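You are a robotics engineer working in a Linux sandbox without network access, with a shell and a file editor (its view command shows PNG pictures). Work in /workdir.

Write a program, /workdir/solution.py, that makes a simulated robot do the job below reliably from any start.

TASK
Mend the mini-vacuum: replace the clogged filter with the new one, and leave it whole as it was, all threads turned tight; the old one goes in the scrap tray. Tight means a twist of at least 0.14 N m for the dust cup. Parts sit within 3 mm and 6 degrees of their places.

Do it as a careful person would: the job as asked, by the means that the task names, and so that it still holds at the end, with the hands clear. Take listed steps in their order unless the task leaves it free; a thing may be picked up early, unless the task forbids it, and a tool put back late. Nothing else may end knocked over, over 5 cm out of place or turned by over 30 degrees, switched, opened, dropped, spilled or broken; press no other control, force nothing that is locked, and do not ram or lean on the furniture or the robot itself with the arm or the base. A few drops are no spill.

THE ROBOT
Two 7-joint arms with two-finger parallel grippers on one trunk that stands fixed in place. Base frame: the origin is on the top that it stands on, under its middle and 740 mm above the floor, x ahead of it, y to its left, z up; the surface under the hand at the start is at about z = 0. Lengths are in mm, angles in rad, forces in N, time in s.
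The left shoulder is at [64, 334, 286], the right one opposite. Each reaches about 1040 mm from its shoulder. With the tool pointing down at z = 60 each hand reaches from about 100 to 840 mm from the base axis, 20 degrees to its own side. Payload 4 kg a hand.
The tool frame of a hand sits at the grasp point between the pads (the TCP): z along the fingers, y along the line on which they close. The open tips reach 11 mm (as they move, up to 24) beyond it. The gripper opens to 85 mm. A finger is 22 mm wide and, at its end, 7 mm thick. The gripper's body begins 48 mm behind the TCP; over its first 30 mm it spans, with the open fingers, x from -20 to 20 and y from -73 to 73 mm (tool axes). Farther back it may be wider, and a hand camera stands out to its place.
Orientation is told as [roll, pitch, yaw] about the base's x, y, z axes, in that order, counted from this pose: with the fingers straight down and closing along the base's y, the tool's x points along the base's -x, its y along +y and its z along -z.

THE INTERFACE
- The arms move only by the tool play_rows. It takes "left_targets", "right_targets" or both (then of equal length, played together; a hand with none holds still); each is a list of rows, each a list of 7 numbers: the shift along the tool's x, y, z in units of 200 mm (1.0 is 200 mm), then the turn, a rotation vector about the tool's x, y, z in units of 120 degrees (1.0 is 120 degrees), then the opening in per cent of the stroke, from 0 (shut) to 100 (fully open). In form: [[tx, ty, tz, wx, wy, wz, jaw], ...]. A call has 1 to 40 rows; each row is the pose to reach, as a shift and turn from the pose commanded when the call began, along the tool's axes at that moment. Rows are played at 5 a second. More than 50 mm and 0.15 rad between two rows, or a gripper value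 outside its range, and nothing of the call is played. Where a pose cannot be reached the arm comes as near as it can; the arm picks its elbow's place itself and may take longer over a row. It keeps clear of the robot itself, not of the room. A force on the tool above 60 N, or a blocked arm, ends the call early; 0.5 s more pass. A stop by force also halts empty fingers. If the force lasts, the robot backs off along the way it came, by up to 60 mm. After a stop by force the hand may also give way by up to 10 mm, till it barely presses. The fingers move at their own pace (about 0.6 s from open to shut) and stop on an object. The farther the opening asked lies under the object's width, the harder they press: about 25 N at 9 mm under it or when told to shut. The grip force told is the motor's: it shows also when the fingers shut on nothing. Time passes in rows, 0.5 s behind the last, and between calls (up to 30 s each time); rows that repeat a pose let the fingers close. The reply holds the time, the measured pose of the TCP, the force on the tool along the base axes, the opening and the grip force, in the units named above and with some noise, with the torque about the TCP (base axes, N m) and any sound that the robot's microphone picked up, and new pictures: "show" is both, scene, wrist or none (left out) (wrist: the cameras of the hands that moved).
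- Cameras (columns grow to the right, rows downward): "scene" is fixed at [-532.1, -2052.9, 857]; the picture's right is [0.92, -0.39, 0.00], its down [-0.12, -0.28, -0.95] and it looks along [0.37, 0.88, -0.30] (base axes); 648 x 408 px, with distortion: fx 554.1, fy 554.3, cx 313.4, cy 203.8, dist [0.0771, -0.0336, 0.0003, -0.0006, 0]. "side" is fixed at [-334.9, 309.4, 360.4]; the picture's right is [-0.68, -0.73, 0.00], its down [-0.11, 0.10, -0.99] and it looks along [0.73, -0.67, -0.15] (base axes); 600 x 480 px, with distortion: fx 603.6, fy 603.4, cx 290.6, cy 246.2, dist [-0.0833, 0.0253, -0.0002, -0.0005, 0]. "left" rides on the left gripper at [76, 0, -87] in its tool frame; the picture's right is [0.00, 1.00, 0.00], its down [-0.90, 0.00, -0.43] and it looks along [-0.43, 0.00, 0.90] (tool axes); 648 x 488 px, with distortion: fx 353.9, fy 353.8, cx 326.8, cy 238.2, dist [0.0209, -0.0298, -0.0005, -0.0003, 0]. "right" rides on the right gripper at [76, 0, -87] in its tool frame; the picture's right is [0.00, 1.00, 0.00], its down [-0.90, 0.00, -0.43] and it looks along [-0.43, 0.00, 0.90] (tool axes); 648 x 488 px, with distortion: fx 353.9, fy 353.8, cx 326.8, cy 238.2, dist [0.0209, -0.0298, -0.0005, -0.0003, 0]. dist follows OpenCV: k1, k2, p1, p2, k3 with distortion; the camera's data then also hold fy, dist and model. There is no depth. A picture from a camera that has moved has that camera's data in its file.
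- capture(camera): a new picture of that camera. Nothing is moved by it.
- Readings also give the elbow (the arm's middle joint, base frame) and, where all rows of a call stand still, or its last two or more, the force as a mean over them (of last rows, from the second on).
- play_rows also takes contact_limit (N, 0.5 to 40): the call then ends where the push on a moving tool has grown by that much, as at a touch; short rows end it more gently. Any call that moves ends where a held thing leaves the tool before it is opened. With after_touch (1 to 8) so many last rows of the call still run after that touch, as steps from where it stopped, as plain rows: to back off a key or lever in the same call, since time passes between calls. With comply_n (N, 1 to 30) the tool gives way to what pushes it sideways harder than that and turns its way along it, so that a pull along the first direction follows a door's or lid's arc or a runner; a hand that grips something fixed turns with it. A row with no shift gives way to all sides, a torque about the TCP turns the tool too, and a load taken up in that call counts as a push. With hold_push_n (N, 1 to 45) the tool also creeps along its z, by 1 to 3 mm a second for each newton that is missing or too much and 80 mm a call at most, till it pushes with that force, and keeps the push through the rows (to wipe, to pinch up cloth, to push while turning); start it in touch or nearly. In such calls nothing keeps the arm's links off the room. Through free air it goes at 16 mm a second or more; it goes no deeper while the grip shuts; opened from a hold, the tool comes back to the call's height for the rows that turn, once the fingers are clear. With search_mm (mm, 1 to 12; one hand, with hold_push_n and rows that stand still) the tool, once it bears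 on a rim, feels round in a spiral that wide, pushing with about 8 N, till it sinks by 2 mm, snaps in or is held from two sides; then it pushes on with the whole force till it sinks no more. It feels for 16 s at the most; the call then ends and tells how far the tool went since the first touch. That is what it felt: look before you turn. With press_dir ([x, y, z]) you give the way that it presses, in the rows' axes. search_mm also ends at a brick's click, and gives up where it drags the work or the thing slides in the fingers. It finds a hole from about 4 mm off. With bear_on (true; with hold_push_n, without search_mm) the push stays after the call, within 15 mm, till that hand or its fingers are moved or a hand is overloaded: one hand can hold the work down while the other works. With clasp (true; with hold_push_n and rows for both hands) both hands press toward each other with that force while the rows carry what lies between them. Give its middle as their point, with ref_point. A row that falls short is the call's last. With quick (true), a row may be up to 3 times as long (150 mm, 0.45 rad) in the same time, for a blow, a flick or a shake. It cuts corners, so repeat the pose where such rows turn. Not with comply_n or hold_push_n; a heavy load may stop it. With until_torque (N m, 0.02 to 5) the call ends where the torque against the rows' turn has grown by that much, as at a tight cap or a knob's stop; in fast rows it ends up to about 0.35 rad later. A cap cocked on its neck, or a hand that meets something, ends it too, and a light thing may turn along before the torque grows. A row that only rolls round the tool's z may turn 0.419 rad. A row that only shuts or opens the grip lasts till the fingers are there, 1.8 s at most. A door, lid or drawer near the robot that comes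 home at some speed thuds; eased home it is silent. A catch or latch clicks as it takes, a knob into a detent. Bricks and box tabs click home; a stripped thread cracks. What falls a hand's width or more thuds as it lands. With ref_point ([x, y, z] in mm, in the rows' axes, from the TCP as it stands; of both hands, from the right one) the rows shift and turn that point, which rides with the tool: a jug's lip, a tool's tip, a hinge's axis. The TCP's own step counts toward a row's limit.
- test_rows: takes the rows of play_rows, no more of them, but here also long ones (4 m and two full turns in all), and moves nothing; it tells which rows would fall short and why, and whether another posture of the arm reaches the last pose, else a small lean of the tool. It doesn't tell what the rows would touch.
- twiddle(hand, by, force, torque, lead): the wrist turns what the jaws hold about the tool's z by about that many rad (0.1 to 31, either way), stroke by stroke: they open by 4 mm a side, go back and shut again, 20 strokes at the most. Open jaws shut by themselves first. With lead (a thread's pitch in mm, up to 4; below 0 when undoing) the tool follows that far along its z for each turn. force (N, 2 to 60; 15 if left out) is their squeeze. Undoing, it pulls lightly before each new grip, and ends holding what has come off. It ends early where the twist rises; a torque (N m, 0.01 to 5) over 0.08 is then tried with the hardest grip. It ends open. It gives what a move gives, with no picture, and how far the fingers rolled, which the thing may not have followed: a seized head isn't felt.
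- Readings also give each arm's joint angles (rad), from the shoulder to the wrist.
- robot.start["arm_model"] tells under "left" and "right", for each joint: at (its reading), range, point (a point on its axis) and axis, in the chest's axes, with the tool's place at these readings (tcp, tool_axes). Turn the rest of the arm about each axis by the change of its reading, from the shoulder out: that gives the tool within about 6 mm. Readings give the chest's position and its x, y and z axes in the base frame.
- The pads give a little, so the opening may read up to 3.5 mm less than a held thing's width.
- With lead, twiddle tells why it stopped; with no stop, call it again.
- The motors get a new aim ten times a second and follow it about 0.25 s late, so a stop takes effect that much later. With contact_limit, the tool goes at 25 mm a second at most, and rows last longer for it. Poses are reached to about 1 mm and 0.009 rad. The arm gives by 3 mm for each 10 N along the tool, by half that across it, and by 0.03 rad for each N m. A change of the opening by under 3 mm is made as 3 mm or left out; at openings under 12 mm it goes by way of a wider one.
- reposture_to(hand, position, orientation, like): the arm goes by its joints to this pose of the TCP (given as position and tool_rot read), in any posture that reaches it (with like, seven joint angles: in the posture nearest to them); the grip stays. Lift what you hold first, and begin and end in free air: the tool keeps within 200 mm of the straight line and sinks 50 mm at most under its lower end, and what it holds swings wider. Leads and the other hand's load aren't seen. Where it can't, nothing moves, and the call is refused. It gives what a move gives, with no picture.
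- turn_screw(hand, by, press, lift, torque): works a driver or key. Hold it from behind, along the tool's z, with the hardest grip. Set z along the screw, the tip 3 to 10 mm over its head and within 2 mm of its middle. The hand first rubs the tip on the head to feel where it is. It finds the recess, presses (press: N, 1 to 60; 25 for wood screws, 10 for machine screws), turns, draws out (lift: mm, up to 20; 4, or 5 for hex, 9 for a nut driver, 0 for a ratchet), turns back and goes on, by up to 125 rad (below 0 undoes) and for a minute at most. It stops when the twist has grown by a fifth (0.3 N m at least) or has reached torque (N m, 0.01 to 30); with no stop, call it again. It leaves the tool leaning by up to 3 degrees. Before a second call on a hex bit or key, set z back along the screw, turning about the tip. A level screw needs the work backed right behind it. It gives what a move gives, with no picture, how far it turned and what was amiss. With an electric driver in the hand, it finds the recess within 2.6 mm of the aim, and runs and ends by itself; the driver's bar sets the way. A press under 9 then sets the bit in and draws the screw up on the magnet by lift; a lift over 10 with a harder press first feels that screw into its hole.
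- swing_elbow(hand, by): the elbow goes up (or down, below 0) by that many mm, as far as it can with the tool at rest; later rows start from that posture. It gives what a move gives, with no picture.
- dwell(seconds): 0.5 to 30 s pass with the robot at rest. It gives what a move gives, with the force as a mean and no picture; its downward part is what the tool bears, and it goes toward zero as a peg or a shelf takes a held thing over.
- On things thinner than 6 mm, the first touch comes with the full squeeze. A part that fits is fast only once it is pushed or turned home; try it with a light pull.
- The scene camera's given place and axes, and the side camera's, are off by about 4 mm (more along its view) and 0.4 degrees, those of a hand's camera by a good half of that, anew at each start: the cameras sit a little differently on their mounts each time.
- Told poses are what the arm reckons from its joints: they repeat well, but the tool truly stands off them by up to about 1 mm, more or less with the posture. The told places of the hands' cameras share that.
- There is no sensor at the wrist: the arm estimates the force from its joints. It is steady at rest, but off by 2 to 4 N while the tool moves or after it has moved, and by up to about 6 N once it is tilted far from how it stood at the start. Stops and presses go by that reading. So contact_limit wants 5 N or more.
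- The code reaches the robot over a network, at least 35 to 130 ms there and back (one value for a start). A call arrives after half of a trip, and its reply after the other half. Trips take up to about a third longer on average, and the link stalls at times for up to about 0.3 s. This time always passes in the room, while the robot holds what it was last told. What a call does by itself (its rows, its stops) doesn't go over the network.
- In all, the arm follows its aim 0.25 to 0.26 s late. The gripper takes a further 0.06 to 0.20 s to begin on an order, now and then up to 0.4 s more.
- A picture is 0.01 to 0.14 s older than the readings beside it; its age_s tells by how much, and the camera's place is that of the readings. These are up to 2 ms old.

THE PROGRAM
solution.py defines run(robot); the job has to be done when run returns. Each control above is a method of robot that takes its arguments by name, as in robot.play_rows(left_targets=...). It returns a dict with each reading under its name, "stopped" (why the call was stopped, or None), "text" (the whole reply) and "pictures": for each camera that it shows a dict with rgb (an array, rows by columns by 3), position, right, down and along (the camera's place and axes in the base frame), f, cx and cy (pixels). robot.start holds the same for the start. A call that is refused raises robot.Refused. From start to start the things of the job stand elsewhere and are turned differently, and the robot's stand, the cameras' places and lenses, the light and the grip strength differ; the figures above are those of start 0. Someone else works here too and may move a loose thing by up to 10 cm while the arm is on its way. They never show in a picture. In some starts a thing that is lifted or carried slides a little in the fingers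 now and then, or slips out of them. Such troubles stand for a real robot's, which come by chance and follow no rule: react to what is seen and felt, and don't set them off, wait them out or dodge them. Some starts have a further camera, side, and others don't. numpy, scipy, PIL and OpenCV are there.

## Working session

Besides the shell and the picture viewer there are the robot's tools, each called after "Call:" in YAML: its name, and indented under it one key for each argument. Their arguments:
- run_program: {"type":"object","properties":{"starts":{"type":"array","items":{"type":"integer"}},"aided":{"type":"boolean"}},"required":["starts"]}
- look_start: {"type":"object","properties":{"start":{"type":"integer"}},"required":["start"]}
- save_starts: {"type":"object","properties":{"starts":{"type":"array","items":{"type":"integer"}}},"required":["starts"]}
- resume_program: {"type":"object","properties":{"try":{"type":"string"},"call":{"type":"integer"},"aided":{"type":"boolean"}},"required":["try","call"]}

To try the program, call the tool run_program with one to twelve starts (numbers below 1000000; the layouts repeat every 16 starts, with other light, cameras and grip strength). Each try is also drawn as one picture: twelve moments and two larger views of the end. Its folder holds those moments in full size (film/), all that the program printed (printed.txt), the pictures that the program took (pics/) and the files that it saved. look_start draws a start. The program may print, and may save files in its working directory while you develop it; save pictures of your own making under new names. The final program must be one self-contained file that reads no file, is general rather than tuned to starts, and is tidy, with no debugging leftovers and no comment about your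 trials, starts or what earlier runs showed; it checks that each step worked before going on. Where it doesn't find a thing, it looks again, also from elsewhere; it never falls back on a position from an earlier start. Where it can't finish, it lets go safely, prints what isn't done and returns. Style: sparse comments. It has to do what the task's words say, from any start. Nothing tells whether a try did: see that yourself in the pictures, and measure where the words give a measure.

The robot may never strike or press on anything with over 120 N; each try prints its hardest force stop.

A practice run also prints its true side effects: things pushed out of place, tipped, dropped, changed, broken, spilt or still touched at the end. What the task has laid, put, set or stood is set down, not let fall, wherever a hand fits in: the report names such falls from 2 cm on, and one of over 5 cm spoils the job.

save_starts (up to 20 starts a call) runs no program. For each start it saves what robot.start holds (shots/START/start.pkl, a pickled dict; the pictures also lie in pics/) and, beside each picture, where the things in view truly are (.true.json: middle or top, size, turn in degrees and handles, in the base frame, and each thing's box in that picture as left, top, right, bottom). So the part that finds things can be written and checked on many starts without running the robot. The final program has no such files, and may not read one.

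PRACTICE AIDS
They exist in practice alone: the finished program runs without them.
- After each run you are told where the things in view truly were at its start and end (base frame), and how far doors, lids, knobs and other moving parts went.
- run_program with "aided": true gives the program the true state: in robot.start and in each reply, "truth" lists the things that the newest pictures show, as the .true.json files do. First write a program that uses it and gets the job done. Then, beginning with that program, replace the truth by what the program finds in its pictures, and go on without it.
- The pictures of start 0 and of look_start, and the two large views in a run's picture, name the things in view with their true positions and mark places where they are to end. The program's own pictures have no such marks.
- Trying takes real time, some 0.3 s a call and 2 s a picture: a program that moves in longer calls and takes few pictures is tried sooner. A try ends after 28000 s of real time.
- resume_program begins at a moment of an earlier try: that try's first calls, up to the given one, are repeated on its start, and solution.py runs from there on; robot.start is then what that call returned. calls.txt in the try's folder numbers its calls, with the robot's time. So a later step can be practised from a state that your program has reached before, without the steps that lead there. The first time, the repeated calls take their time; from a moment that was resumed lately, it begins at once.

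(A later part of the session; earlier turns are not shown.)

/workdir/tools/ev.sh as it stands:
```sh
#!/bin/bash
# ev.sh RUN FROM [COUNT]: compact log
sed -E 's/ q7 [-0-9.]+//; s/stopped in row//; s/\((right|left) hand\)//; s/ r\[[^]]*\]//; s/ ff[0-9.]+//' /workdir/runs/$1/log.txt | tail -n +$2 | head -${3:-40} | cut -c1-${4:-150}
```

```bash
cd /workdir; cat src/plan.py src/sight.py
```

```text
YAWS = np.arange(0, 360, 6) * DEG
TILTS = np.array([0, 10, -10, 20, -20, 30, -30, 40, -40, 50, -50]) * DEG
LYING_GRIPS = np.array([0.65, 0.8, 0.5, 0.3])


def spread(points, yaws, tilts):
    """All poses with these TCP points, yaws and tilts."""
    points = np.atleast_2d(points)
    index, yaw, tilt = (each.ravel() for each in np.meshgrid(np.arange(len(points)), yaws, tilts, indexing="ij"))
    return np.c_[points[index], yaw, tilt]


def slant(in_hand):
    """The tilt of the hand at which a part, held that way, is upright."""
    return np.arctan2(-in_hand[1][0], -in_hand[1][2])


def carrying(feet, yaws, in_hand, lean=0.0):
    """Poses that bring the foot of a held part to these points, with its axis leaning this far toward the yaws."""
    poses = np.c_[feet, yaws, np.full(len(feet), wrap(slant(in_hand) - lean))]
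    poses[:, :3] -= axes(poses) @ in_hand[0]
    return poses


def tip_height(poses, opening):
    return poses[..., 2] - fingertip(opening) * np.cos(poses[..., 4]) - 11 * abs(np.sin(poses[..., 4]))


def possible(plan):
    return np.isfinite(plan[1]).any()


class Planner:
    """What is known of the workplace, and the choice of poses in it."""

    def __init__(self, robot):
        self.left, self.right = Hand(robot, "left"), Hand(robot, "right")
        self.eyes = Eyes(robot, self.right)
        self.cup = Part("dust cup", CUP_LOOK, 28, 86, CUP_SEAT, 85, nozzle=45)
        self.shroud = Part("mesh shroud", SHROUD_LOOK, 21.5, 60, 118, 42)
        self.sleeve = Part("foam sleeve", sleeve_look(), 17.5, 44, 118, 38)
        self.old = Part("clogged filter", filter_look("tan", "brown", 1), 13, 60, 110, 50)
        self.new = Part("new filter", filter_look("white", "pale", 0.7), 13, 60, 110, 50)
        self.parts = [self.cup, self.shroud, self.sleeve, self.old, self.new]
        self.stand = self.tray = self.held = self.in_hand = None
        self.taken_spots = []

    def settle(self, part, foot, axis):
        """Note where a part is and what it rests on."""
        if part is self.sleeve and axis[2] < -0.5:
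            foot, axis = foot + part.height * axis, -axis
        part.foot, part.axis = foot, axis
        if axis[2] > 0.99 and np.linalg.norm(foot[:2] - self.stand) < 6 and abs(foot[2] - part.seat) < 5.5:
            part.place, part.foot, part.axis = STAND, np.r_[foot[:2], part.seat], UP
        elif part.middle[2] > part.length / 2 + 12:
            part.place = PERCHED
        elif self.tray is not None and tray_solid(self.tray)(part.middle * [1, 1, 0]) < -10:
            part.place = TRAY
        else:
            part.place = TABLE

    def things(self, without=(), motor=True):
        """The solids of the vacuum, the tray and the parts."""
        foot = np.r_[self.stand, 0]
        found = [cylinder(foot, 24, NECK), cylinder(foot, 28, 118)] if motor else []
        if self.tray is not None:
            found.append(tray_solid(self.tray, hollow=True))
        return found + [solid for part in self.parts if part.place and part not in without for solid in part.solids()]

    def solids(self, hand, without=(), other_arm=True, motor=True):
        """All that a hand has to keep clear of."""
        other = self.left if hand is self.right else self.right
        found = trunk() + [cylinder(hand.shoulder * [1, 1, 0], 57, 330)]
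        if other_arm:
            found.append(balls(*other.body(other.pose, other.opening)))
        if self.stand is None:
            return found + [block((400, -200), (500, 900, 268))]
        return found + bench(self.stand) + self.taken_spots + self.things([self.held, *without], motor)

    def rate(self, poses, opening, solids, least=5.0):
        """Cost of working at each pose, coming down from above; infinite where it won't do."""
        hand = self.right
        cost = np.maximum(hand.strain(poses), hand.strain(raised(poses, GATE)))
        cost[abs(poses[:, 4]) > 62 * DEG] = np.inf
        fine = np.flatnonzero(np.isfinite(cost))
        for batch in np.array_split(fine, len(fine) // 500 + 1):
            room = np.min([clearance(hand, raised(poses[batch], up), opening, solids, floor=-2 - least)
                           for up in (0, 40, GATE)], 0)
            cost[batch] += np.where(room < least, np.inf, 3 * np.exp(-np.maximum(room - least, 0) / 9))
        return cost + 2 * poses[:, 4] ** 2 + 0.8 * (abs(poses[:, 4]) > 0.1)

    def rate_on_stand(self, part, poses):
        """Cost of poses on the vacuum's axis, where the fingers work close to the neck."""
        stack = [other for other in self.parts if other.place == STAND] + [part]
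        cost = self.rate(poses, part.gape, self.solids(self.right, stack, motor=False), least=0)
        return np.where(tip_height(poses, 2 * part.radius) > NECK + 1, cost, np.inf)

    def grasps(self, part, without=None):
        """Poses to grip a part at, with their cost."""
        rise = part.axis[2]
        heading = np.arctan2(part.axis[1], part.axis[0])
        skews = np.array([0, 0, 18, 18, -18, -18] if abs(rise) < 0.2 else [0, 0]) * DEG
        yaws = YAWS if abs(rise) > 0.99 else heading + skews + np.pi * np.arange(len(skews))
        tilts = [0] if part is self.cup and part.place == STAND else TILTS
        alongs = [part.grip] if rise > 0.6 else [part.height - part.grip] if rise < -0.6 else part.height * LYING_GRIPS
        poses = spread(part.foot + np.outer(alongs, part.axis), yaws, tilts)
        extra = np.repeat(np.arange(len(alongs)), len(yaws) * len(tilts))
        back = -axes(poses)[:, :, 2]
        aside = np.c_[unit(back - (back @ part.axis)[:, None] * part.axis), np.zeros((len(poses), 2))]
        if rise > 0.6:
            steep = poses[:, 4] > 0.5
            poses, extra = np.vstack([poses, (poses + 7 * aside)[steep]]), np.r_[extra, extra[steep] + 1.5]
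        else:
            poses, extra = poses + part.shallow * aside, extra + 8 * abs(axes(poses)[:, :, 1] @ part.axis)
        poses = self.right.unwound(poses)
        if np.linalg.norm(part.middle[:2] - self.stand) < 25:
            cost = self.rate_on_stand(part, poses)
        else:
            cost = self.rate(poses, part.gape, self.solids(self.right, [part, without]), least=5 if rise > 0.99 else 1)
        return poses, np.where(clearance(self.right, poses, part.gape, part.solids()) > 0, cost + extra, np.inf)

    def room(self, part, spots):
        """How far a part's side would be from other things at these spots; nil where no bare table was seen."""
        apart = np.min([solid(spots + 8 * UP) for solid in self.solids(self.right, [part])], 0)
        return (np.minimum(apart, tray_solid(self.tray)(spots)) - part.radius) * self.eyes.bare(spots, part.radius + 2)

    def free_spots(self, part):
        """Spots of bare table for a part, and how much each would crowd what is needed later."""
        spots = grid(self.stand + (10, -30), 182, 14)
        apart = self.room(part, spots)
        spots, crowding = spots[apart > 14], 2 * np.exp(-apart[apart > 14] / 20)
        needed = [(other.foot, 9 if other is self.new or other.axis[2] < 0.9 else 3)
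                  for other in self.parts if other.place and other is not part]
        for place, weight in needed + [(self.tray, 5)]:
            crowding += weight * np.exp(-np.linalg.norm(spots[:, :2] - place[:2], axis=1) / 55)
        return spots, crowding

    def placings(self, part, place, in_hand):
        """Poses that set a part, held that way, down in a place, with their cost."""
        hand, yaws, least = self.right, YAWS, 5
        lean = 90 * DEG * np.round(slant(in_hand) / (90 * DEG)) if place == TRAY and abs(slant(in_hand)) > 1 else 0.0
        if place == STAND:
            spots, extra, yaws = np.r_[self.stand, part.seat][None], [0], YAWS - part.spin
        elif place == TRAY:
            offsets = np.array([(x, y) for x in (0, -14, 14, -27, 27) for y in (0, -16, 16) if not lean or abs(x) + abs(y) < 15])
            spots = np.r_[self.tray[:2], TRAY_FLOOR] + offsets @ level(self.tray[2] + np.array([0, np.pi / 2]))
            extra = np.linalg.norm(offsets, axis=1) / 30
        else:
            spots, extra = self.free_spots(part)
            yaws, least = YAWS[::3], 10 if place == TABLE else 2
            lean = 0.0 if place == TABLE else np.copysign(90 * DEG, slant(in_hand))
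        spots, yaws, extra = np.repeat(spots, len(yaws), 0), np.tile(yaws, len(spots)), np.repeat(extra, len(yaws))
        ups = np.sin(lean) * level(yaws) + np.cos(lean) * UP
        feet = spots + (part.radius * abs(np.sin(lean)) + part.length / 2 * abs(np.cos(lean))) * UP - part.length / 2 * ups
        poses = hand.unwound(carrying(feet, yaws, in_hand, lean))
        if place == STAND:
            return poses, self.rate_on_stand(part, poses)
        cost = self.rate(poses, part.gape, self.solids(hand, [part]), least) + extra
        if place == FLAT and len(cost):
            for reach in (part.radius / 2, part.length - part.radius / 2):
                cost[self.room(part, feet + reach * ups - part.radius * UP) < 5] = np.inf
            fine = np.isfinite(cost)
            upended = abs(slant(in_hand)) > 115 * DEG and part.axis[2] < -0.6
            cost[fine] += np.minimum(self.rate_lying(part, feet[fine], ups[fine]), 30 if upended else np.inf)
        return poses, cost

    def rate_lying(self, part, feet, ups):
        """Cost of standing a part up from where it would lie."""
        cost, solids = np.full(len(feet), np.inf), self.solids(self.right, [part])
        along = part.height * LYING_GRIPS[0]
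        for tilt in TILTS[abs(TILTS) > 25 * DEG]:
            turn = np.pi * (tilt > 0)
            up, _, above = axes(np.r_[0, 0, 0, turn, tilt])
            standing = self.placings(part, TABLE, (-part.shallow * above - along * up, up))[1].min(initial=np.inf)
            poses = np.c_[feet + along * ups + part.shallow * UP, np.arctan2(ups[:, 1], ups[:, 0]) + turn, [tilt] * len(feet)]
            cost = np.minimum(cost, standing + self.rate(self.right.unwound(poses), part.gape, solids))
        return cost

    def choose_grasp(self, part, place):
        """Grasps with their cost, which includes that of setting the part down in its next place."""
        poses, cost = self.grasps(part)
        tools = axes(poses)
        feet, ups = np.einsum("nij,ni->nj", tools, part.foot - poses[:, :3]), part.axis @ tools
        kinds = np.unique(np.c_[feet[:, ::2] / 4, ups[:, ::2] * 12].round() + 0.0, axis=0, return_inverse=True)[1].ravel()
        total, tried = np.full(len(poses), np.inf), set()
        for i in np.argsort(cost):
            if np.isinf(cost[i]) or np.isfinite(total).any() and cost[i] > cost[total.argmin()] + 1.5:
                break
            if kinds[i] not in tried:
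                tried.add(kinds[i])
                same = kinds == kinds[i]
                total[same] = cost[same] + self.placings(part, place, (feet[i], ups[i]))[1].min(initial=np.inf)
        return poses, total

    def blocker(self, part):
        """The part that has to be taken away before this one can be gripped."""
        for other in self.parts:
            if other.place == TABLE and possible(self.grasps(part, other)) and possible(self.grasps(other)):
                return other
        part.place = None
        raise Trouble(f"the hand cannot get at the {part.name}")

    def resting(self, part, centre):
        """Placements on the table or in the tray in which a part may be: upright, upside down, lying."""
        solids = self.solids(self.right, [part], other_arm=False)
        for step, axis in ((4, UP), (4, -UP), (7, None)):
            spots = grid(centre, 280, step)
            spots = spots[np.min([solid(spots + part.radius * UP) for solid in solids], 0) > 0.3 * part.radius]
            if self.tray is not None:
                spots[tray_solid(self.tray)(spots) < 0, 2] = TRAY_FLOOR
            if axis is None:
                spots, ways = headed(spots + part.radius * UP, np.arange(0, 360, 15))
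                yield spots - part.length / 2 * ways, ways
            else:
                yield spots + part.length * (axis[2] < 0) * UP, axis

    def perching(self, part):
        """Placements on top of the motor unit, straight or askew."""
        dice = np.random.default_rng(2)
        ups = unit(UP + dice.normal(size=(20000, 3)) * dice.uniform(0, 0.5, (20000, 1)))
        feet = np.c_[self.stand + dice.normal(size=(20000, 2)) * 6, part.seat + dice.uniform(0, 60, 20000)]
        return feet, ups


# Hue as log(r/g) and log(b/g) with its leeway, then the range of brightness; the bare table is (0, 0) and 1.
COLOURS = {
    "table": ((0, 0), 0.04, 0.4, 9),
    "white": ((-0.03, 0.07), 0.04, 0.3, 9),
    "pale": ((-0.02, 0.05), 0.045, 0.3, 9),
    "grey": ((-0.04, 0.09), 0.09, 0, 9),
    "dark": ((-0.05, 0.11), 0.13, 0, 0.52),
    "tan": ((0.05, -0.05), 0.05, 0.2, 0.95),
    "brown": ((0.11, -0.1), 0.15, 0, 0.4),
    "orange": ((0.54, -0.47), (0.2, 0.36), 0, 9),
    "blue": ((-0.54, 0.6), 0.3, 0, 9),
    "red": ((0.8, 0), 0.3, 0, 9),
}


def camera_axes(picture):
    return np.array([picture[key] for key in ("right", "down", "along")], float).T


def table_colour(pictures):
    pixels = np.vstack([cv2.blur(p["rgb"], (3, 3))[:300:4, ::4].reshape(-1, 3) for p in pictures]) + 1.0
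    hue = np.log(pixels[:, ::2] / pixels[:, 1:2])
    keep = (abs(hue) < 0.35).all(1) & (pixels[:, 1] > np.percentile(pixels[:, 1], 40))
    for leeway in (0.06, 0.03):
        keep &= (abs(hue - np.median(hue[keep], 0)) < leeway).all(1)
    return np.median(pixels[keep], 0)


def sample(image, pixels):
    flat = pixels.reshape(-1, pixels.shape[-2], 2).astype(np.float32)
    return cv2.remap(image, flat, None, cv2.INTER_LINEAR).reshape(pixels.shape[:-1] + image.shape[2:])


class View:
    """A picture from a hand's camera, with maps of its edges and colours."""

    def __init__(self, picture, mount, tcp, opening):
        self.picture, self.mount, self.tcp, self.opening, self.maps = picture, mount, tcp, opening, {}
        self.told = camera_axes(picture)
        self.tool = self.told @ mount[1].T
        self.correct(np.zeros(6))

    def correct(self, error):
        """Place the camera by the hand's own reading, corrected by a shift and a turn in the camera's axes."""
        self.eye = self.tcp + self.tool @ self.mount[0] + self.told @ error[:3]
        self.frame = self.told @ Rotation.from_rotvec(error[3:]).as_matrix()

    def project(self, points):
        p = self.picture
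        local = (points - self.eye) @ self.frame
        x, y = np.moveaxis(np.clip(local[..., :2] / np.maximum(local[..., 2:], 1), -1.3, 1.3), -1, 0)
        k1, k2, p1, p2, k3 = p["dist"]
        square = x * x + y * y
        gain = 1 + square * (k1 + square * (k2 + square * k3))
        return np.stack([p["f"] * (x * gain + 2 * p1 * x * y + p2 * (square + 2 * x * x)) + p["cx"],
                         p["fy"] * (y * gain + 2 * p2 * x * y + p1 * (square + 2 * y * y)) + p["cy"]], -1)

    def develop(self, white):
        light = np.log(self.picture["rgb"].astype(np.float32) / white.astype(np.float32) + 0.25)
        grey = light.mean(-1)
        tensor = 0
        for channel, blur in ((grey, 0.9), (1.5 * (light[..., 0] - grey), 1.3), (1.5 * (light[..., 2] - grey), 1.3)):
            dy, dx = np.gradient(cv2.GaussianBlur(channel, (0, 0), blur))
            tensor = tensor + np.dstack([dx * dx - dy * dy, 2 * dx * dy, dx * dx + dy * dy])
        self.edges = tensor[..., :2] / (cv2.dilate(tensor[..., 2], np.ones((5, 5))) + 0.013 ** 2)[..., None]
        smooth = cv2.GaussianBlur(self.picture["rgb"].astype(np.float32), (0, 0), 1.2) / white.astype(np.float32) + 0.01
        self.hue, self.brightness = np.log(smooth[..., ::2] / smooth[..., 1:2]), smooth[..., 1]
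        self.clear = self.beside_fingers()

    def beside_fingers(self):
        clear = np.zeros(self.brightness.shape, np.float32)
        clear[3:-40, 3:-3] = 1
        half, tip = self.opening / 2, fingertip(self.opening)
        boxes = [(11.5, (half, half + 9), (tip - 40, tip)), (12, (half + 6, half + 15), (tip - 50, tip - 9)),
                 (20, (half + 3, half + 26), (tip - 62, tip - 38)), (20, (half / 2 + 6, half / 2 + 48), (-80, tip - 56))]
        for side in (-1, 1):
            for width, ys, zs in boxes:
                corners = np.array([(x, side * y, z) for x in (-width, width) for y in ys for z in zs])
                outline = cv2.convexHull(self.project(self.tcp + corners @ self.tool.T).round().astype(np.int32))
                cv2.fillConvexPoly(clear, outline, 0)
        return cv2.erode(clear, np.ones((3, 3)))

    def colour(self, name):
        if name not in self.maps:
            hue, leeway, least, most = COLOURS[name]
            off = np.linalg.norm((self.hue - hue) / leeway, axis=-1)
            lit = np.clip(np.minimum(self.brightness - least + 0.1, most + 0.1 - self.brightness) * 10, 0, 1)
            self.maps[name] = (lit / (1 + off ** 6)).astype(np.float32)
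        return self.maps[name]

    def soft_edges(self, blur):
        if blur and blur not in self.maps:
            self.maps[blur] = cv2.GaussianBlur(self.edges, (0, 0), blur) * float(np.hypot(1, blur))
        return self.maps[blur] if blur else self.edges


class Lathe:
    """The look of a round thing. Its profile runs from the middle of the top round the outside; each row gives
    a ring's radius, height and weight as an edge, then the colour and outline weight of the face after it."""

    def __init__(self, *profile, squash=1.0):
        self.stretch = np.array([1, squash, 1])
        corners = np.array([row[:2] for row in profile], float)
        run = np.diff(corners, axis=0)
        normals = unit(np.c_[-run[:, 1], run[:, 0]])
        rings, outlines, patches = [], [], []
        for i, (radius, height, weight, colour, outline) in enumerate(profile):
            before, after = normals[max(i - 1, 0)], normals[min(i, len(normals) - 1)]
            if weight:
                rings += [(radius, height, angle, weight, *before, *after) for angle in np.arange(-174, 180, 12) * DEG]
            if outline:
                count = int(np.clip(np.linalg.norm(run[i]) / 6, 1, 6))
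                outlines += [(*(corners[i] + run[i] * (k + 0.5) / count), side, outline, *after)
                             for k in range(count) for side in (-1, 1)]
            if colour:
                patches += [(*(corners[i] + run[i] * share), angle, list(COLOURS).index(colour), *after)
                            for share in (0.3, 0.75) for angle in np.arange(-160, 180, 40) * DEG]
        self.rings, self.outlines, self.patches = (np.array(rows, float).T for rows in (rings, outlines, patches))

    def seen_from(self, feet, ups, eye):
        """The eye's place beside each placement, a map into the base frame, and how squarely faces are seen."""
        rise = dot(eye - feet, ups)[:, None]
        toward = eye - feet - rise * ups
        out = np.linalg.norm(toward, axis=1)[:, None] + 1e-6
        frames = np.stack([unit(toward), np.cross(ups, unit(toward)), ups], 1)

        def place(x, y, z):
            return np.stack(np.broadcast_arrays(x, y, z + 0 * out), -1) * self.stretch @ frames

        def facing(r, h, angle, nr, nh):
            return (nr * (out * np.cos(angle) - r) + nh * (rise - h)) / np.hypot(out, rise - h)

        return out, rise, place, facing

    def edges(self, feet, ups, eye):
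        """For each placement: points on its edges, their directions and their weights."""
        out, rise, place, facing = self.seen_from(feet, ups, eye)
        r, h, angle, weight, *normals = self.rings
        front = np.maximum(facing(r, h, angle, *normals[:2]), facing(r, h, angle, *normals[2:]))
        rings = (place(r * np.cos(angle), r * np.sin(angle), h), place(-np.sin(angle), np.cos(angle), 0),
                 weight * np.clip(front * 12, 0, 1))
        r, h, side, weight, nr, nh = self.outlines
        cos = (r - nh / nr * (rise - h)) / out
        sin = side * np.sqrt(np.maximum(1 - cos ** 2, 0))
        outlines = place(r * cos, r * sin, h), place(nh * cos, nh * sin, -nr), weight * (abs(cos) < 0.9)
        points, tangents, weights = (np.hstack(pair) for pair in zip(rings, outlines))
        return feet[:, None] + points, tangents, weights

    def spots(self, feet, ups, eye):
        """For each placement: points on its faces, their colours and their weights."""
        _, _, place, facing = self.seen_from(feet, ups, eye)
        r, h, angle, colour, nr, nh = self.patches
        return (feet[:, None] + place(r * np.cos(angle), r * np.sin(angle), h), colour.astype(int),
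                np.clip(facing(r, h, angle, nr, nh) * 3 - 0.2, 0, 1))


class TrayLook:
    """The rim and the inside of the scrap tray, placed by its middle and the direction of its long side."""

    def edges(self, feet, ways, eye):
        steps = np.linspace(-0.85, 0.85, 12)
        rim = np.array([(60 * s, 50 * side, 30, 1, 0, 0) for s in steps for side in (-1, 1)]
                       + [(60 * side, 50 * s, 30, 0, 1, 0) for s in steps for side in (-1, 1)])
        frames = np.stack([ways, np.cross(UP, ways), 0 * ways + UP], 1)
        return feet[:, None] + rim[:, :3] @ frames, rim[:, 3:] @ frames, np.ones((len(feet), len(rim)))

    def spots(self, feet, ways, eye):
        inside = np.array([(56 * x, 46 * y, 30) for x in np.linspace(-1, 1, 5) for y in np.linspace(-1, 1, 5)])
        frames = np.stack([ways, np.cross(UP, ways), 0 * ways + UP], 1)
        return feet[:, None] + inside @ frames, np.full(25, list(COLOURS).index("red")), np.ones((len(feet), 25))


def in_sight(view, points, pixels, screens):
    """Whether points are free of the fingers and, going by the first placement, of the screening solids."""
    seen = sample(view.clear, pixels)
    if screens:
        rays = points[0, :, None] + unit(view.eye - points[0])[:, None] * np.arange(3, 150, 4)[:, None]
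        seen *= np.min([screen(rays) for screen in screens], (0, 2)) > 0
    return seen


def edge_match(view, look, feet, ups, blur, screens):
    """How well the edges of placements agree with a picture, and the share of them that is in sight."""
    points, tangents, weights = look.edges(feet, ups, view.eye)
    pixels = view.project(points)
    dx, dy = np.moveaxis(unit(view.project(points + 0.5 * tangents) - pixels), -1, 0)
    edge = sample(view.soft_edges(blur), pixels)
    seen = weights * in_sight(view, points, pixels, screens)
    along = edge[..., 0] * (dy * dy - dx * dx) - 2 * edge[..., 1] * dx * dy
    return dot(seen, along) / (seen.sum(1) + 2), seen.sum(1) / weights.sum(1)


def colour_match(view, look, feet, ups, screens=()):
    points, colours, weights = look.spots(feet, ups, view.eye)
    pixels = view.project(points)
    seen = weights * in_sight(view, points, pixels, screens)
    agree = sum(dot(seen[:, colours == c], sample(view.colour(list(COLOURS)[c]), pixels[:, colours == c]))
                for c in set(colours))
    return agree / (seen.sum(1) + 0.5)


def best_views(scores):
    """Of several views, the worst third may have had something in the way."""
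    return np.sort(scores, 0)[-((2 * len(scores) + 2) // 3):].mean(0)


def likeness(views, look, feet, ups, blur=0, screens=()):
    """One score for each placement: 0.6 or more for a true match, under 0.4 for chance."""
    scores = []
    for view in views:
        edges, share = edge_match(view, look, feet, ups, blur, screens)
        scores.append((edges + 0.15) * (colour_match(view, look, feet, ups, screens) + 0.3) * np.minimum(share / 0.3, 1))
    return best_views(scores)


def fit(views, look, foot, up, shifts, turns=(), pivot=None, screens=()):
    """The best placement near a guess, within about these shifts and these turns round a pivot; and its score."""
    ways = np.vstack([np.c_[shifts, np.zeros((len(shifts), 3))]] + [np.r_[0, 0, 0, turn] for turn in turns])
    pivot = foot if pivot is None else pivot
    reach = np.linalg.norm(shifts, axis=1).max() * views[0].picture["f"] / np.linalg.norm(views[0].eye - foot)
    dice, count = np.random.default_rng(1), 100 * len(ways)
    elite, scatter = np.zeros((1, len(ways))), np.eye(len(ways)) * 0.6
    while True:
        parents = elite[(dice.random(count) ** 2 * len(elite)).astype(int)]
        tries = np.vstack([elite, parents + dice.normal(size=parents.shape) @ scatter])
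        moves = tries @ ways
        turned = Rotation.from_rotvec(moves[:, 3:])
        feet, ups = pivot + turned.apply(foot - pivot) + moves[:, :3], turned.apply(up)
        gap = reach / count ** (1 / len(ways))
        scores = likeness(views, look, feet, ups, 3 if gap > 6 else 1.5 if gap > 2.5 else 0, screens)
        order = np.argsort(0.02 * dot(tries, tries) - scores)
        if reach < 0.8:
            return feet[order[0]], ups[order[0]], scores[order[0]]
        elite = tries[order[:count // 16]]
        spread = 0.1 * scatter.T @ scatter + 0.25 * np.cov(elite.T)
        scatter, reach = np.linalg.cholesky(spread).T, reach * 0.55


def across(axis):
    """Two directions square to an axis and to each other."""
    return np.linalg.svd(axis[None])[2][1:]


def search(views, look, feet, ups, middle=0.0, screens=(), free=False):
    """The best of many placements, refined on its level or freely; middle is where along its axis the thing turns."""
    ups = np.broadcast_to(ups, feet.shape)
    batches = np.array_split(np.arange(len(feet)), len(feet) // 4000 + 1)
    hues = np.concatenate([best_views([colour_match(view, look, feet[i], ups[i]) for view in views]) for i in batches])
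    keep = np.argsort(-hues)[:4000]
    keep = keep[hues[keep] > 0.25]
    found = [(None, None, 0.0)]
    if len(keep):
        feet, ups = feet[keep], ups[keep]
        scores = likeness(views, look, feet, ups, 1.5)
        for _ in range(3 if free else 8):
            best = np.argmax(scores)
            if scores[best] < 0.4 * found[-1][2] or scores[best] <= 0:
                break
            turns = 0.2 * across(ups[best]) if free else [0.15 * UP] if abs(ups[best, 2]) < 0.9 else []
            found.append(fit(views, look, feet[best], ups[best], 5 * np.eye(3)[:2 + free], turns,
                             feet[best] + middle * ups[best], screens))
            found.sort(key=lambda placement: placement[2])
            scores[(np.linalg.norm(feet - feet[best], axis=1) < 12) & (ups @ ups[best] > 0.9)] = 0
    return found[-1]
```

```bash
cd /workdir; cat src/dev.py; ls runs/043_start252; grep -n -i "trouble\|Trying" runs/043_start25[2489]/log.txt | head; for s in 245 252 253 254 255 256 257 258 259 260 261 262; do echo $s; grep -i twiddle runs/043_start$s/log.txt | cut -c1-260| head -3; done
```

```text
# ---------------- dev shim
import json as _json, time as _time, traceback as _tb, sys as _sys, os as _os
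DROPS=False
_f1=lambda v:' '.join(f'{x:.1f}' for x in v); _f2=lambda v:' '.join(f'{x:.2f}' for x in v)
class _Log:
    def __init__(s, robot):
        s._r=robot; s.start=robot.start; s.Refused=robot.Refused; s.n=0; s.shots={}; s.was={}; s.t=0; s.job=None; s.drop=None; s.takes=0
    def __getattr__(s, name):
        f=getattr(s._r,name)
        def g(**kw):
            who=[]; fr=_sys._getframe(1)
            while fr is not None and len(who)<12:
                if fr.f_code.co_name not in('play','move','call','g','w','run','shot','look','<listcomp>','<lambda>','can_follow','<module>','_run') and fr.f_code.co_filename==_sys._getframe(0).f_code.co_filename: who.append(fr.f_code.co_name)
                fr=fr.f_back
            who='<'.join(who[:2])
            if s.drop and name=='play_rows' and 'right_targets' in kw and s.job.held and s.job.held.name.startswith(s.drop[0][0]) and s.takes>=s.drop[0][1] and who.startswith(s.drop[0][2]):
                rows=kw['right_targets']; k=max(1,int(len(rows)*s.drop[0][3])); s.drop.pop(0); print('INJECTED drop at row',k,'of',len(rows),who)
                f(right_targets=[r[:6]+[r[6] if i<k-1 else 100] for i,r in enumerate(rows[:k+1])]); s.n+=2
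                r=f(right_targets=[[0,0,0,0,0,0,rows[0][6]]]*2); r['stopped']='the held thing left the tool' if rows[0][6]==0 else None
                if rows[0][6]: s.job.right.read(r); s.job.lose_held()
            else:
                try: r=f(**kw)
                except s.Refused as e:
                    print(f'REFUSED {name} {who}: {e}'); raise
                s.n+=1
            if name=='capture':
                s.shots[s.n]={'who':who,'truth':r.get('truth'),'cam':kw['camera'],'reply':s.last,'error':list(s.job.eyes.error)}
                ch=[]
                for t in r.get('truth') or []:
                    if 'centre' not in t: continue
                    o=s.was.get(t['name']); s.was[t['name']]=t
                    if o is not None and (np.abs(np.subtract(o['centre'],t['centre'])).max()>1.5 or abs(o['tilt']-t['tilt'])>1) and 'cloth' not in t['name'] and ('nozzle' not in t['name'] or t['tilt']>3):
                        ch.append(f"{t['name']} {[int(x) for x in t['centre']]} y{t['yaw']:.0f} t{t['tilt']}")
                print(f'{s.n} PIC#{len(s.shots)-1} {who}', '; '.join(ch))
            elif name=='test_rows':
                if 'fall short' in r['text']: print(f"{s.n} test {who}: {r['text'][:200]}")
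            else:
                h=kw.get('hand') or ('left' if 'left_targets' in kw else 'right'); s.t=r['t']
                s.last={k:v for k,v in r.items() if k.startswith(('left_','right_'))}
                if name=='twiddle': print('   keys',[k for k in r if not k.startswith(('left_','right_'))])
                extra=[x for x in r['text'].split('\n') if not x.startswith(('left_','right_','chest','t:')) and 'joints allow' not in x]
                print(f"{s.n} t{r['t']:.0f} {h[0].upper()} {'' if name=='play_rows' else name} {who} p[{_f1(r[h+'_position'])}] r[{_f2(r[h+'_tool_rot'])}] F[{_f1(r[h+'_ft_force'])}] o{r[h+'_opening']} ff{r[h+'_finger_force']} q7 {r[h+'_joint angles'][6]:.1f}", *[x.replace('the force on the tool changed by as much as was asked','TOUCH').split('; the commanded pose')[0] for x in extra])
            return r
        return g
_L=None; _scores=[]
def _spy(owner,name,after):
    f=owner[name] if isinstance(owner,dict) else getattr(owner,name)
    def w(*a,**k):
        n=len(_scores); r=None
        try: r=f(*a,**k); return r
        finally:
            try: after(a,r,_scores[n:])
            except Exception as e: print('   spy',name,repr(e))
    owner.__setitem__(name,w) if isinstance(owner,dict) else setattr(owner,name,w)
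def _err(p):
    t=_L.was.get(p.name)
    if p.foot is None: return 'none'
    o=f'{p.place} at[{_f1(p.foot)}]'+(f' ax[{_f2(p.axis)}]' if p.axis[2]<.9999 else '')
    if t is None: return o
    return o+f" err[{_f1(p.foot+p.axis*(50 if p.nozzle else p.height/2)-t['centre'])}] t{t['tilt']}"
_spy(globals(),'fit',lambda a,r,s:_scores.append(r[2]))
_spy(globals(),'search',lambda a,r,s:print('   search',len(a[2]),f'{r[2]:.2f}',r[0] is not None and _f1(r[0])+' | '+_f2(r[1])))
_spy(Eyes,'calibrate',lambda a,r,s:print(f'   calib {r:.2f}',_f1(a[0].error*[1,1,1,57.3,57.3,57.3]),_f1(a[2].foot)))
_spy(Job,'locate',lambda a,r,s:print('   locate',a[1].name,_f2(s),_err(a[1])))
_spy(Job,'find',lambda a,r,s:print('   find',a[1].name,r,_err(a[1])))
_spy(Job,'watch_held',lambda a,r,s:print('   held',a[0].held and a[0].held.name,_f2(s),f'in[{_f1(a[0].in_hand[0])}] slant{slant(a[0].in_hand)/DEG:.1f}',a[0].held and _err(a[0].held)))
_spy(Job,'sight_seat',lambda a,r,s:print('   seat',_f2(s),r and _f1(r[1]),r and _f1(r[0]-r[1])))
for _n in('insert','slip_over'): _spy(Job,_n,lambda a,r,s:print('   insert',a[0].held and a[0].held.name,r,'off',a[0].held and _f1(a[0].right.pose[:3]+a[0].right.rotation@a[0].in_hand[0]-np.r_[a[-1],a[0].held.seat])))
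_spy(Job,'lower',lambda a,r,s:print('   lower',r,'off',_f1(a[0].right.pose[:3]-a[1][:3])))
_spy(Job,'twist',lambda a,r,s:print(f'   twist {a[1]/DEG:.0f} -> {r/DEG:.0f}'))
_spy(Job,'grasp',lambda a,r,s:setattr(_L,'takes',_L.takes+1))
def _mend(s,f=Job.mend):
    try: f(s)
    except Exception: _tb.print_exc(file=_sys.stdout); raise
Job.mend=_mend
_spy(Job,'__init__',lambda a,r,s:setattr(_L,'job',a[0]))
_run=run
def run(robot):
    global _L
    _L=L=_Log(robot); t0=_time.time(); c0=_time.process_time(); out=_sys.stdout; _sys.stdout=open('log.txt','w',1); err=''
    if DROPS:
        dice=np.random.default_rng(); L.drop=DROPS(dice); print('   plan',L.drop)
    try: _run(L)
    except Exception as e:
        _tb.print_exc(file=_sys.stdout); err=repr(e)[:150]
    _json.dump(L.shots,open('shots.json','w')); _json.dump([x.tolist() for x in L.job.eyes.mount],open('mount.json','w'))
    _sys.stdout.close(); _sys.stdout=out
    said=[x.strip().replace('Trying again: ','')[:70] for x in open('log.txt') if x.startswith(('Try','Stop','Done','INJ'))]
    print(f'calls {L.n} sim {L.t:.0f} real {_time.time()-t0:.0f} cpu {_time.process_time()-c0:.0f}',err,' | '.join(x[:5] if x[:4]=='Done' else x for x in said[-6:]))
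calls.txt
film
film.png
log.txt
mount.json
pics
printed.txt
shots.json
solution.py
runs/043_start252/log.txt:177:Trying again: there is no clear way for the right hand.
runs/043_start254/log.txt:156:Trying again: the foam sleeve is not where it was.
runs/043_start259/log.txt:136:Trying again: the new filter slipped out of the fingers.
245
212 t403 R twiddle screw_on<close_up p[279.1 -199.0 202.7] r[-0.00 -0.00 2.20] F[1.9 0.3 0.6] o69.5 ff0.0 q7 -1.5 fingers rolled: 0.559 strokes: 2 stopped: the twist at the wrist rose to the torque asked for
252
241 t443 R twiddle screw_on<close_up p[329.8 -199.4 202.1] r[0.00 -0.00 2.10] F[0.4 -0.1 1.1] o69.6 ff0.0 q7 -1.5 fingers rolled: 0.559 strokes: 2 stopped: the twist at the wrist rose to the torque asked for
253
217 t414 R twiddle screw_on<close_up p[281.1 -250.2 201.5] r[0.01 0.00 1.93] F[-1.7 -0.2 -0.9] o68.8 ff0.1 q7 -1.6 fingers rolled: 3.229 strokes: 3 stopped: the twist at the wrist rose to the torque asked for
254
231 t440 R twiddle screw_on<close_up p[229.8 -200.7 202.8] r[-0.00 0.00 2.34] F[1.2 -0.1 0.3] o68.8 ff0.1 q7 -1.4 fingers rolled: 0.541 strokes: 2 stopped: the twist at the wrist rose to the torque asked for
255
208 t371 R twiddle screw_on<close_up p[280.8 -201.5 201.7] r[0.01 -0.00 2.21] F[0.8 -1.0 1.0] o69.3 ff0.1 q7 -1.5 fingers rolled: 0.541 strokes: 2 stopped: the twist at the wrist rose to the torque asked for
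256
213 t399 R twiddle screw_on<close_up p[227.5 -198.1 201.6] r[-0.00 -0.00 2.35] F[0.5 -0.1 1.7] o68.8 ff0.1 q7 -1.4 fingers rolled: 0.559 strokes: 2 stopped: the twist at the wrist rose to the torque asked for
257
220 t410 R twiddle screw_on<close_up p[280.2 -201.1 202.7] r[-0.01 -0.00 2.19] F[-0.1 0.6 -0.7] o69.6 ff0.1 q7 -1.5 fingers rolled: 0.559 strokes: 2 stopped: the twist at the wrist rose to the torque asked for
258
207 t379 R twiddle screw_on<close_up p[230.2 -198.5 202.1] r[0.01 0.00 2.33] F[-1.7 -0.6 0.3] o69.5 ff0.0 q7 -1.4 fingers rolled: 0.541 strokes: 2 stopped: the twist at the wrist rose to the torque asked for
259
231 t424 R twiddle screw_on<close_up p[230.9 -200.7 202.1] r[0.00 -0.00 2.33] F[0.1 -0.5 0.7] o69.2 ff0.0 q7 -1.4 fingers rolled: 0.541 strokes: 2 stopped: the twist at the wrist rose to the torque asked for
260
210 t394 R twiddle screw_on<close_up p[280.4 -202.0 202.1] r[0.00 0.01 2.19] F[-1.5 2.2 -0.8] o68.8 ff0.1 q7 -1.5 fingers rolled: 0.541 strokes: 2 stopped: the twist at the wrist rose to the torque asked for
261
209 t396 R twiddle screw_on<close_up p[278.8 -200.0 201.9] r[0.01 -0.00 2.21] F[-0.2 -0.8 -0.8] o69.7 ff0.1 q7 -1.5 fingers rolled: 0.559 strokes: 2 stopped: the twist at the wrist rose to the torque asked for
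262
209 t376 R twiddle screw_on<close_up p[329.4 -199.5 201.8] r[0.01 0.01 2.14] F[0.7 -0.6 0.7] o69.5 ff0.1 q7 -1.4 fingers rolled: 0.559 strokes: 2 stopped: the twist at the wrist rose to the torque asked for
```

```bash
cd /workdir; bash tools/ev.sh 043_start252 150 60 190; echo; bash tools/ev.sh 043_start253 270 40 190
```

```text
134 PIC#32 approach<grasp 
   locate foam sleeve 1.21 table at[160.8 -47.9 0.0] err[0.8 1.1 0.0] t0
135 t245 R  approach<grasp p[160.7 -48.3 79.5] F[0.3 -0.9 2.4] o53.2
136 PIC#33 approach<grasp 
   locate foam sleeve 1.13 table at[160.5 -48.1 0.0] err[0.5 0.9 0.0] t0
137 t248 R  approach<grasp p[160.6 -48.2 37.7] F[-0.1 -0.6 2.1] o53.2
138 t249 R  grip<grasp p[160.8 -48.1 37.6] F[0.0 -0.7 2.2] o20.4
139 t250 R  comes_free<lift p[160.5 -48.4 53.2] F[0.6 -1.4 -0.7] o20.4
140 t253 R  rise<lift p[160.5 -48.2 122.6] F[0.4 -0.8 -0.3] o20.8
141 PIC#34 watch_held<lift foam sleeve [159, -49, 107] y-113 t0
   held foam sleeve 0.90 0.90 in[-1.5 -0.3 38.4] slant-0.6 hand at[159.2 -48.2 84.2] ax[0.01 0.00 1.00] err[0.3 0.9 -0.8] t0
143 t257 R  travel<go_above p[302.0 -213.9 241.5] F[0.2 -1.0 1.2] o20.8
144 PIC#35 watch_held<fit_on foam sleeve [301, -214, 226] y-95 t1
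   held foam sleeve 0.92 0.92 in[-1.6 -0.3 38.4] slant-0.7 hand at[301.1 -214.0 203.0] ax[-0.00 -0.00 1.00] err[-0.0 -0.1 -1.0] t1
   locate new filter 0.73 stand at[330.9 -200.7 110.0] err[0.9 0.3 0.0] t0
   seat 0.73 330.9 -200.7 0.0 0.0
145 t260 R  round_out<slip_over p[332.4 -200.2 216.3] F[-0.2 -0.7 1.4] o20.8
146 t262 R  round_out<slip_over p[332.5 -200.1 207.8] F[0.0 -0.9 4.9] o20.8
147 t264 R  round_out<slip_over p[332.2 -200.0 207.0] F[0.6 -0.6 3.0] o33.2
148 t265 R  round_out<slip_over p[332.8 -199.6 204.7] F[1.0 -1.8 3.7] o33.2
149 t266 R  grip<round_out p[332.0 -200.7 204.5] F[0.0 -1.1 1.5] o35.6
150 PIC#36 watch_held<slip_over foam sleeve [335, -200, 189] y-96 t14
   held foam sleeve 0.24 0.99 in[-1.4 -0.1 36.8] slant-14.5 hand at[331.2 -200.9 167.7] ax[0.22 0.10 0.97] err[0.9 1.2 0.1] t14
   insert foam sleeve False off 0.2 -0.3 49.7
151 t268 R  rise<fit_on p[332.6 -200.1 241.8] F[0.2 -0.4 -1.0] o35.6
152 PIC#37 watch_held<fit_on foam sleeve [335, -199, 226] y-96 t14
   held foam sleeve 0.99 0.99 in[-1.3 -0.1 36.6] slant-14.7 hand at[331.8 -200.3 205.2] ax[0.22 0.10 0.97] err[1.6 0.8 0.5] t14
Trying again: there is no clear way for the right hand.
154 t273 R  travel<go_above p[461.6 -251.7 120.5] F[0.3 -1.0 2.1] o35.6
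155 PIC#38 watch_held<put foam sleeve [465, -258, 106] y-175 t1
   held foam sleeve 1.03 1.03 in[-1.3 -0.1 36.6] slant-14.6 hand at[466.7 -258.1 84.8] ax[-0.01 0.00 1.00] err[1.5 -0.0 0.8] t1
156 t277 R  lower<put p[461.8 -252.3 47.7] F[1.0 -1.6 1.7] o35.6
157 t280 R  lower<put p[462.0 -251.7 37.1] F[-0.8 -1.7 2.6] o35.6  7 : TOUCH
   lower True off 0.3 0.4 1.4
158 t281 R  grip<let_go p[462.0 -251.7 37.0] F[-0.8 -1.9 1.9] o53.2
159 t283 R  rise<let_go p[461.5 -251.6 121.0] F[0.5 -1.2 -0.6] o53.6
160 PIC#39 put<set_aside foam sleeve [465, -259, 22] y-175 t0
   locate foam sleeve 1.21 table at[466.7 -257.7 0.0] err[1.7 1.3 0.0] t0
162 t288 R  travel<go_above p[466.7 -257.5 122.8] F[0.1 -0.1 1.6] o53.6
163 PIC#40 approach<grasp 
   locate foam sleeve 1.23 table at[466.7 -257.8 0.0] err[1.7 1.2 0.0] t0
164 t291 R  approach<grasp p[466.6 -258.7 79.4] F[0.1 -0.1 2.6] o53.2
165 PIC#41 approach<grasp 
   locate foam sleeve 1.16 table at[466.4 -257.4 0.0] err[1.4 1.6 0.0] t0
166 t293 R  approach<grasp p[466.2 -257.4 38.0] F[1.4 -0.5 1.6] o53.6
167 t294 R  grip<grasp p[466.3 -257.7 38.3] F[0.9 -0.4 1.5] o20.0
168 t296 R  comes_free<lift p[466.2 -258.0 53.1] F[-0.4 -0.6 -1.2] o20.0
169 t297 R  rise<lift p[466.3 -258.0 123.4] F[0.7 -0.6 -0.6] o20.0
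170 PIC#42 watch_held<lift foam sleeve [465, -259, 107] y179 t1
   held foam sleeve 0.92 0.93 in[-0.5 -0.2 38.2] slant-1.1 hand at[465.9 -258.0 85.2] ax[0.01 0.01 1.00] err[1.1 1.1 0.2] t1
172 t301 R  travel<go_above p[299.9 -214.0 240.7] F[-0.2 -1.6 1.2] o20.0
173 PIC#43 watch_held<fit_on foam sleeve [299, -214, 225] y162 t1
   held foam sleeve 0.90 0.90 in[-0.5 -0.2 38.1] slant-1.2 hand at[300.2 -213.8 202.6] ax[-0.00 0.00 1.00] err[1.1 0.3 -0.4] t1
   locate new filter 0.73 stand at[330.5 -200.6 110.0] err[0.5 0.4 0.0] t0
   seat 0.73 330.5 -200.6 0.0 0.0
174 t304 R  round_out<slip_over p[330.7 -200.8 215.8] F[-0.8 -0.8 1.6] o20.0
175 t306 R  round_out<slip_over p[330.8 -201.3 207.8] F[0.1 -1.2 2.6] o20.0  7 : TOUCH
176 t308 R  round_out<slip_over p[330.8 -201.4 207.8] F[0.2 -0.4 1.9] o32.4
177 t309 R  round_out<slip_over p[330.8 -201.0 205.7] F[0.9 -1.5 2.1] o32.4
178 t310 R  grip<round_out p[330.8 -201.0 205.7] F[0.8 -1.3 2.2] o34.4

229 PIC#54 overview<close_up 
231 t435 R  travel<overview p[321.2 -181.7 380.3] F[-0.1 -3.0 -0.6] o84.8
232 PIC#55 overview<close_up 
234 t439 R  travel<overview p[211.5 -210.3 380.1] F[1.5 -1.0 -0.9] o84.8
235 PIC#56 overview<close_up 
   locate dust cup 0.84 stand at[280.2 -250.1 118.0] err[-0.8 -0.1 0.0] t0
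   locate clogged filter 0.90 tray at[411.6 -343.2 4.0] err[-0.4 -1.2 0.0] t0
Done: the new filter is in, the dust cup is tight and the old filter is in the scrap tray.
```

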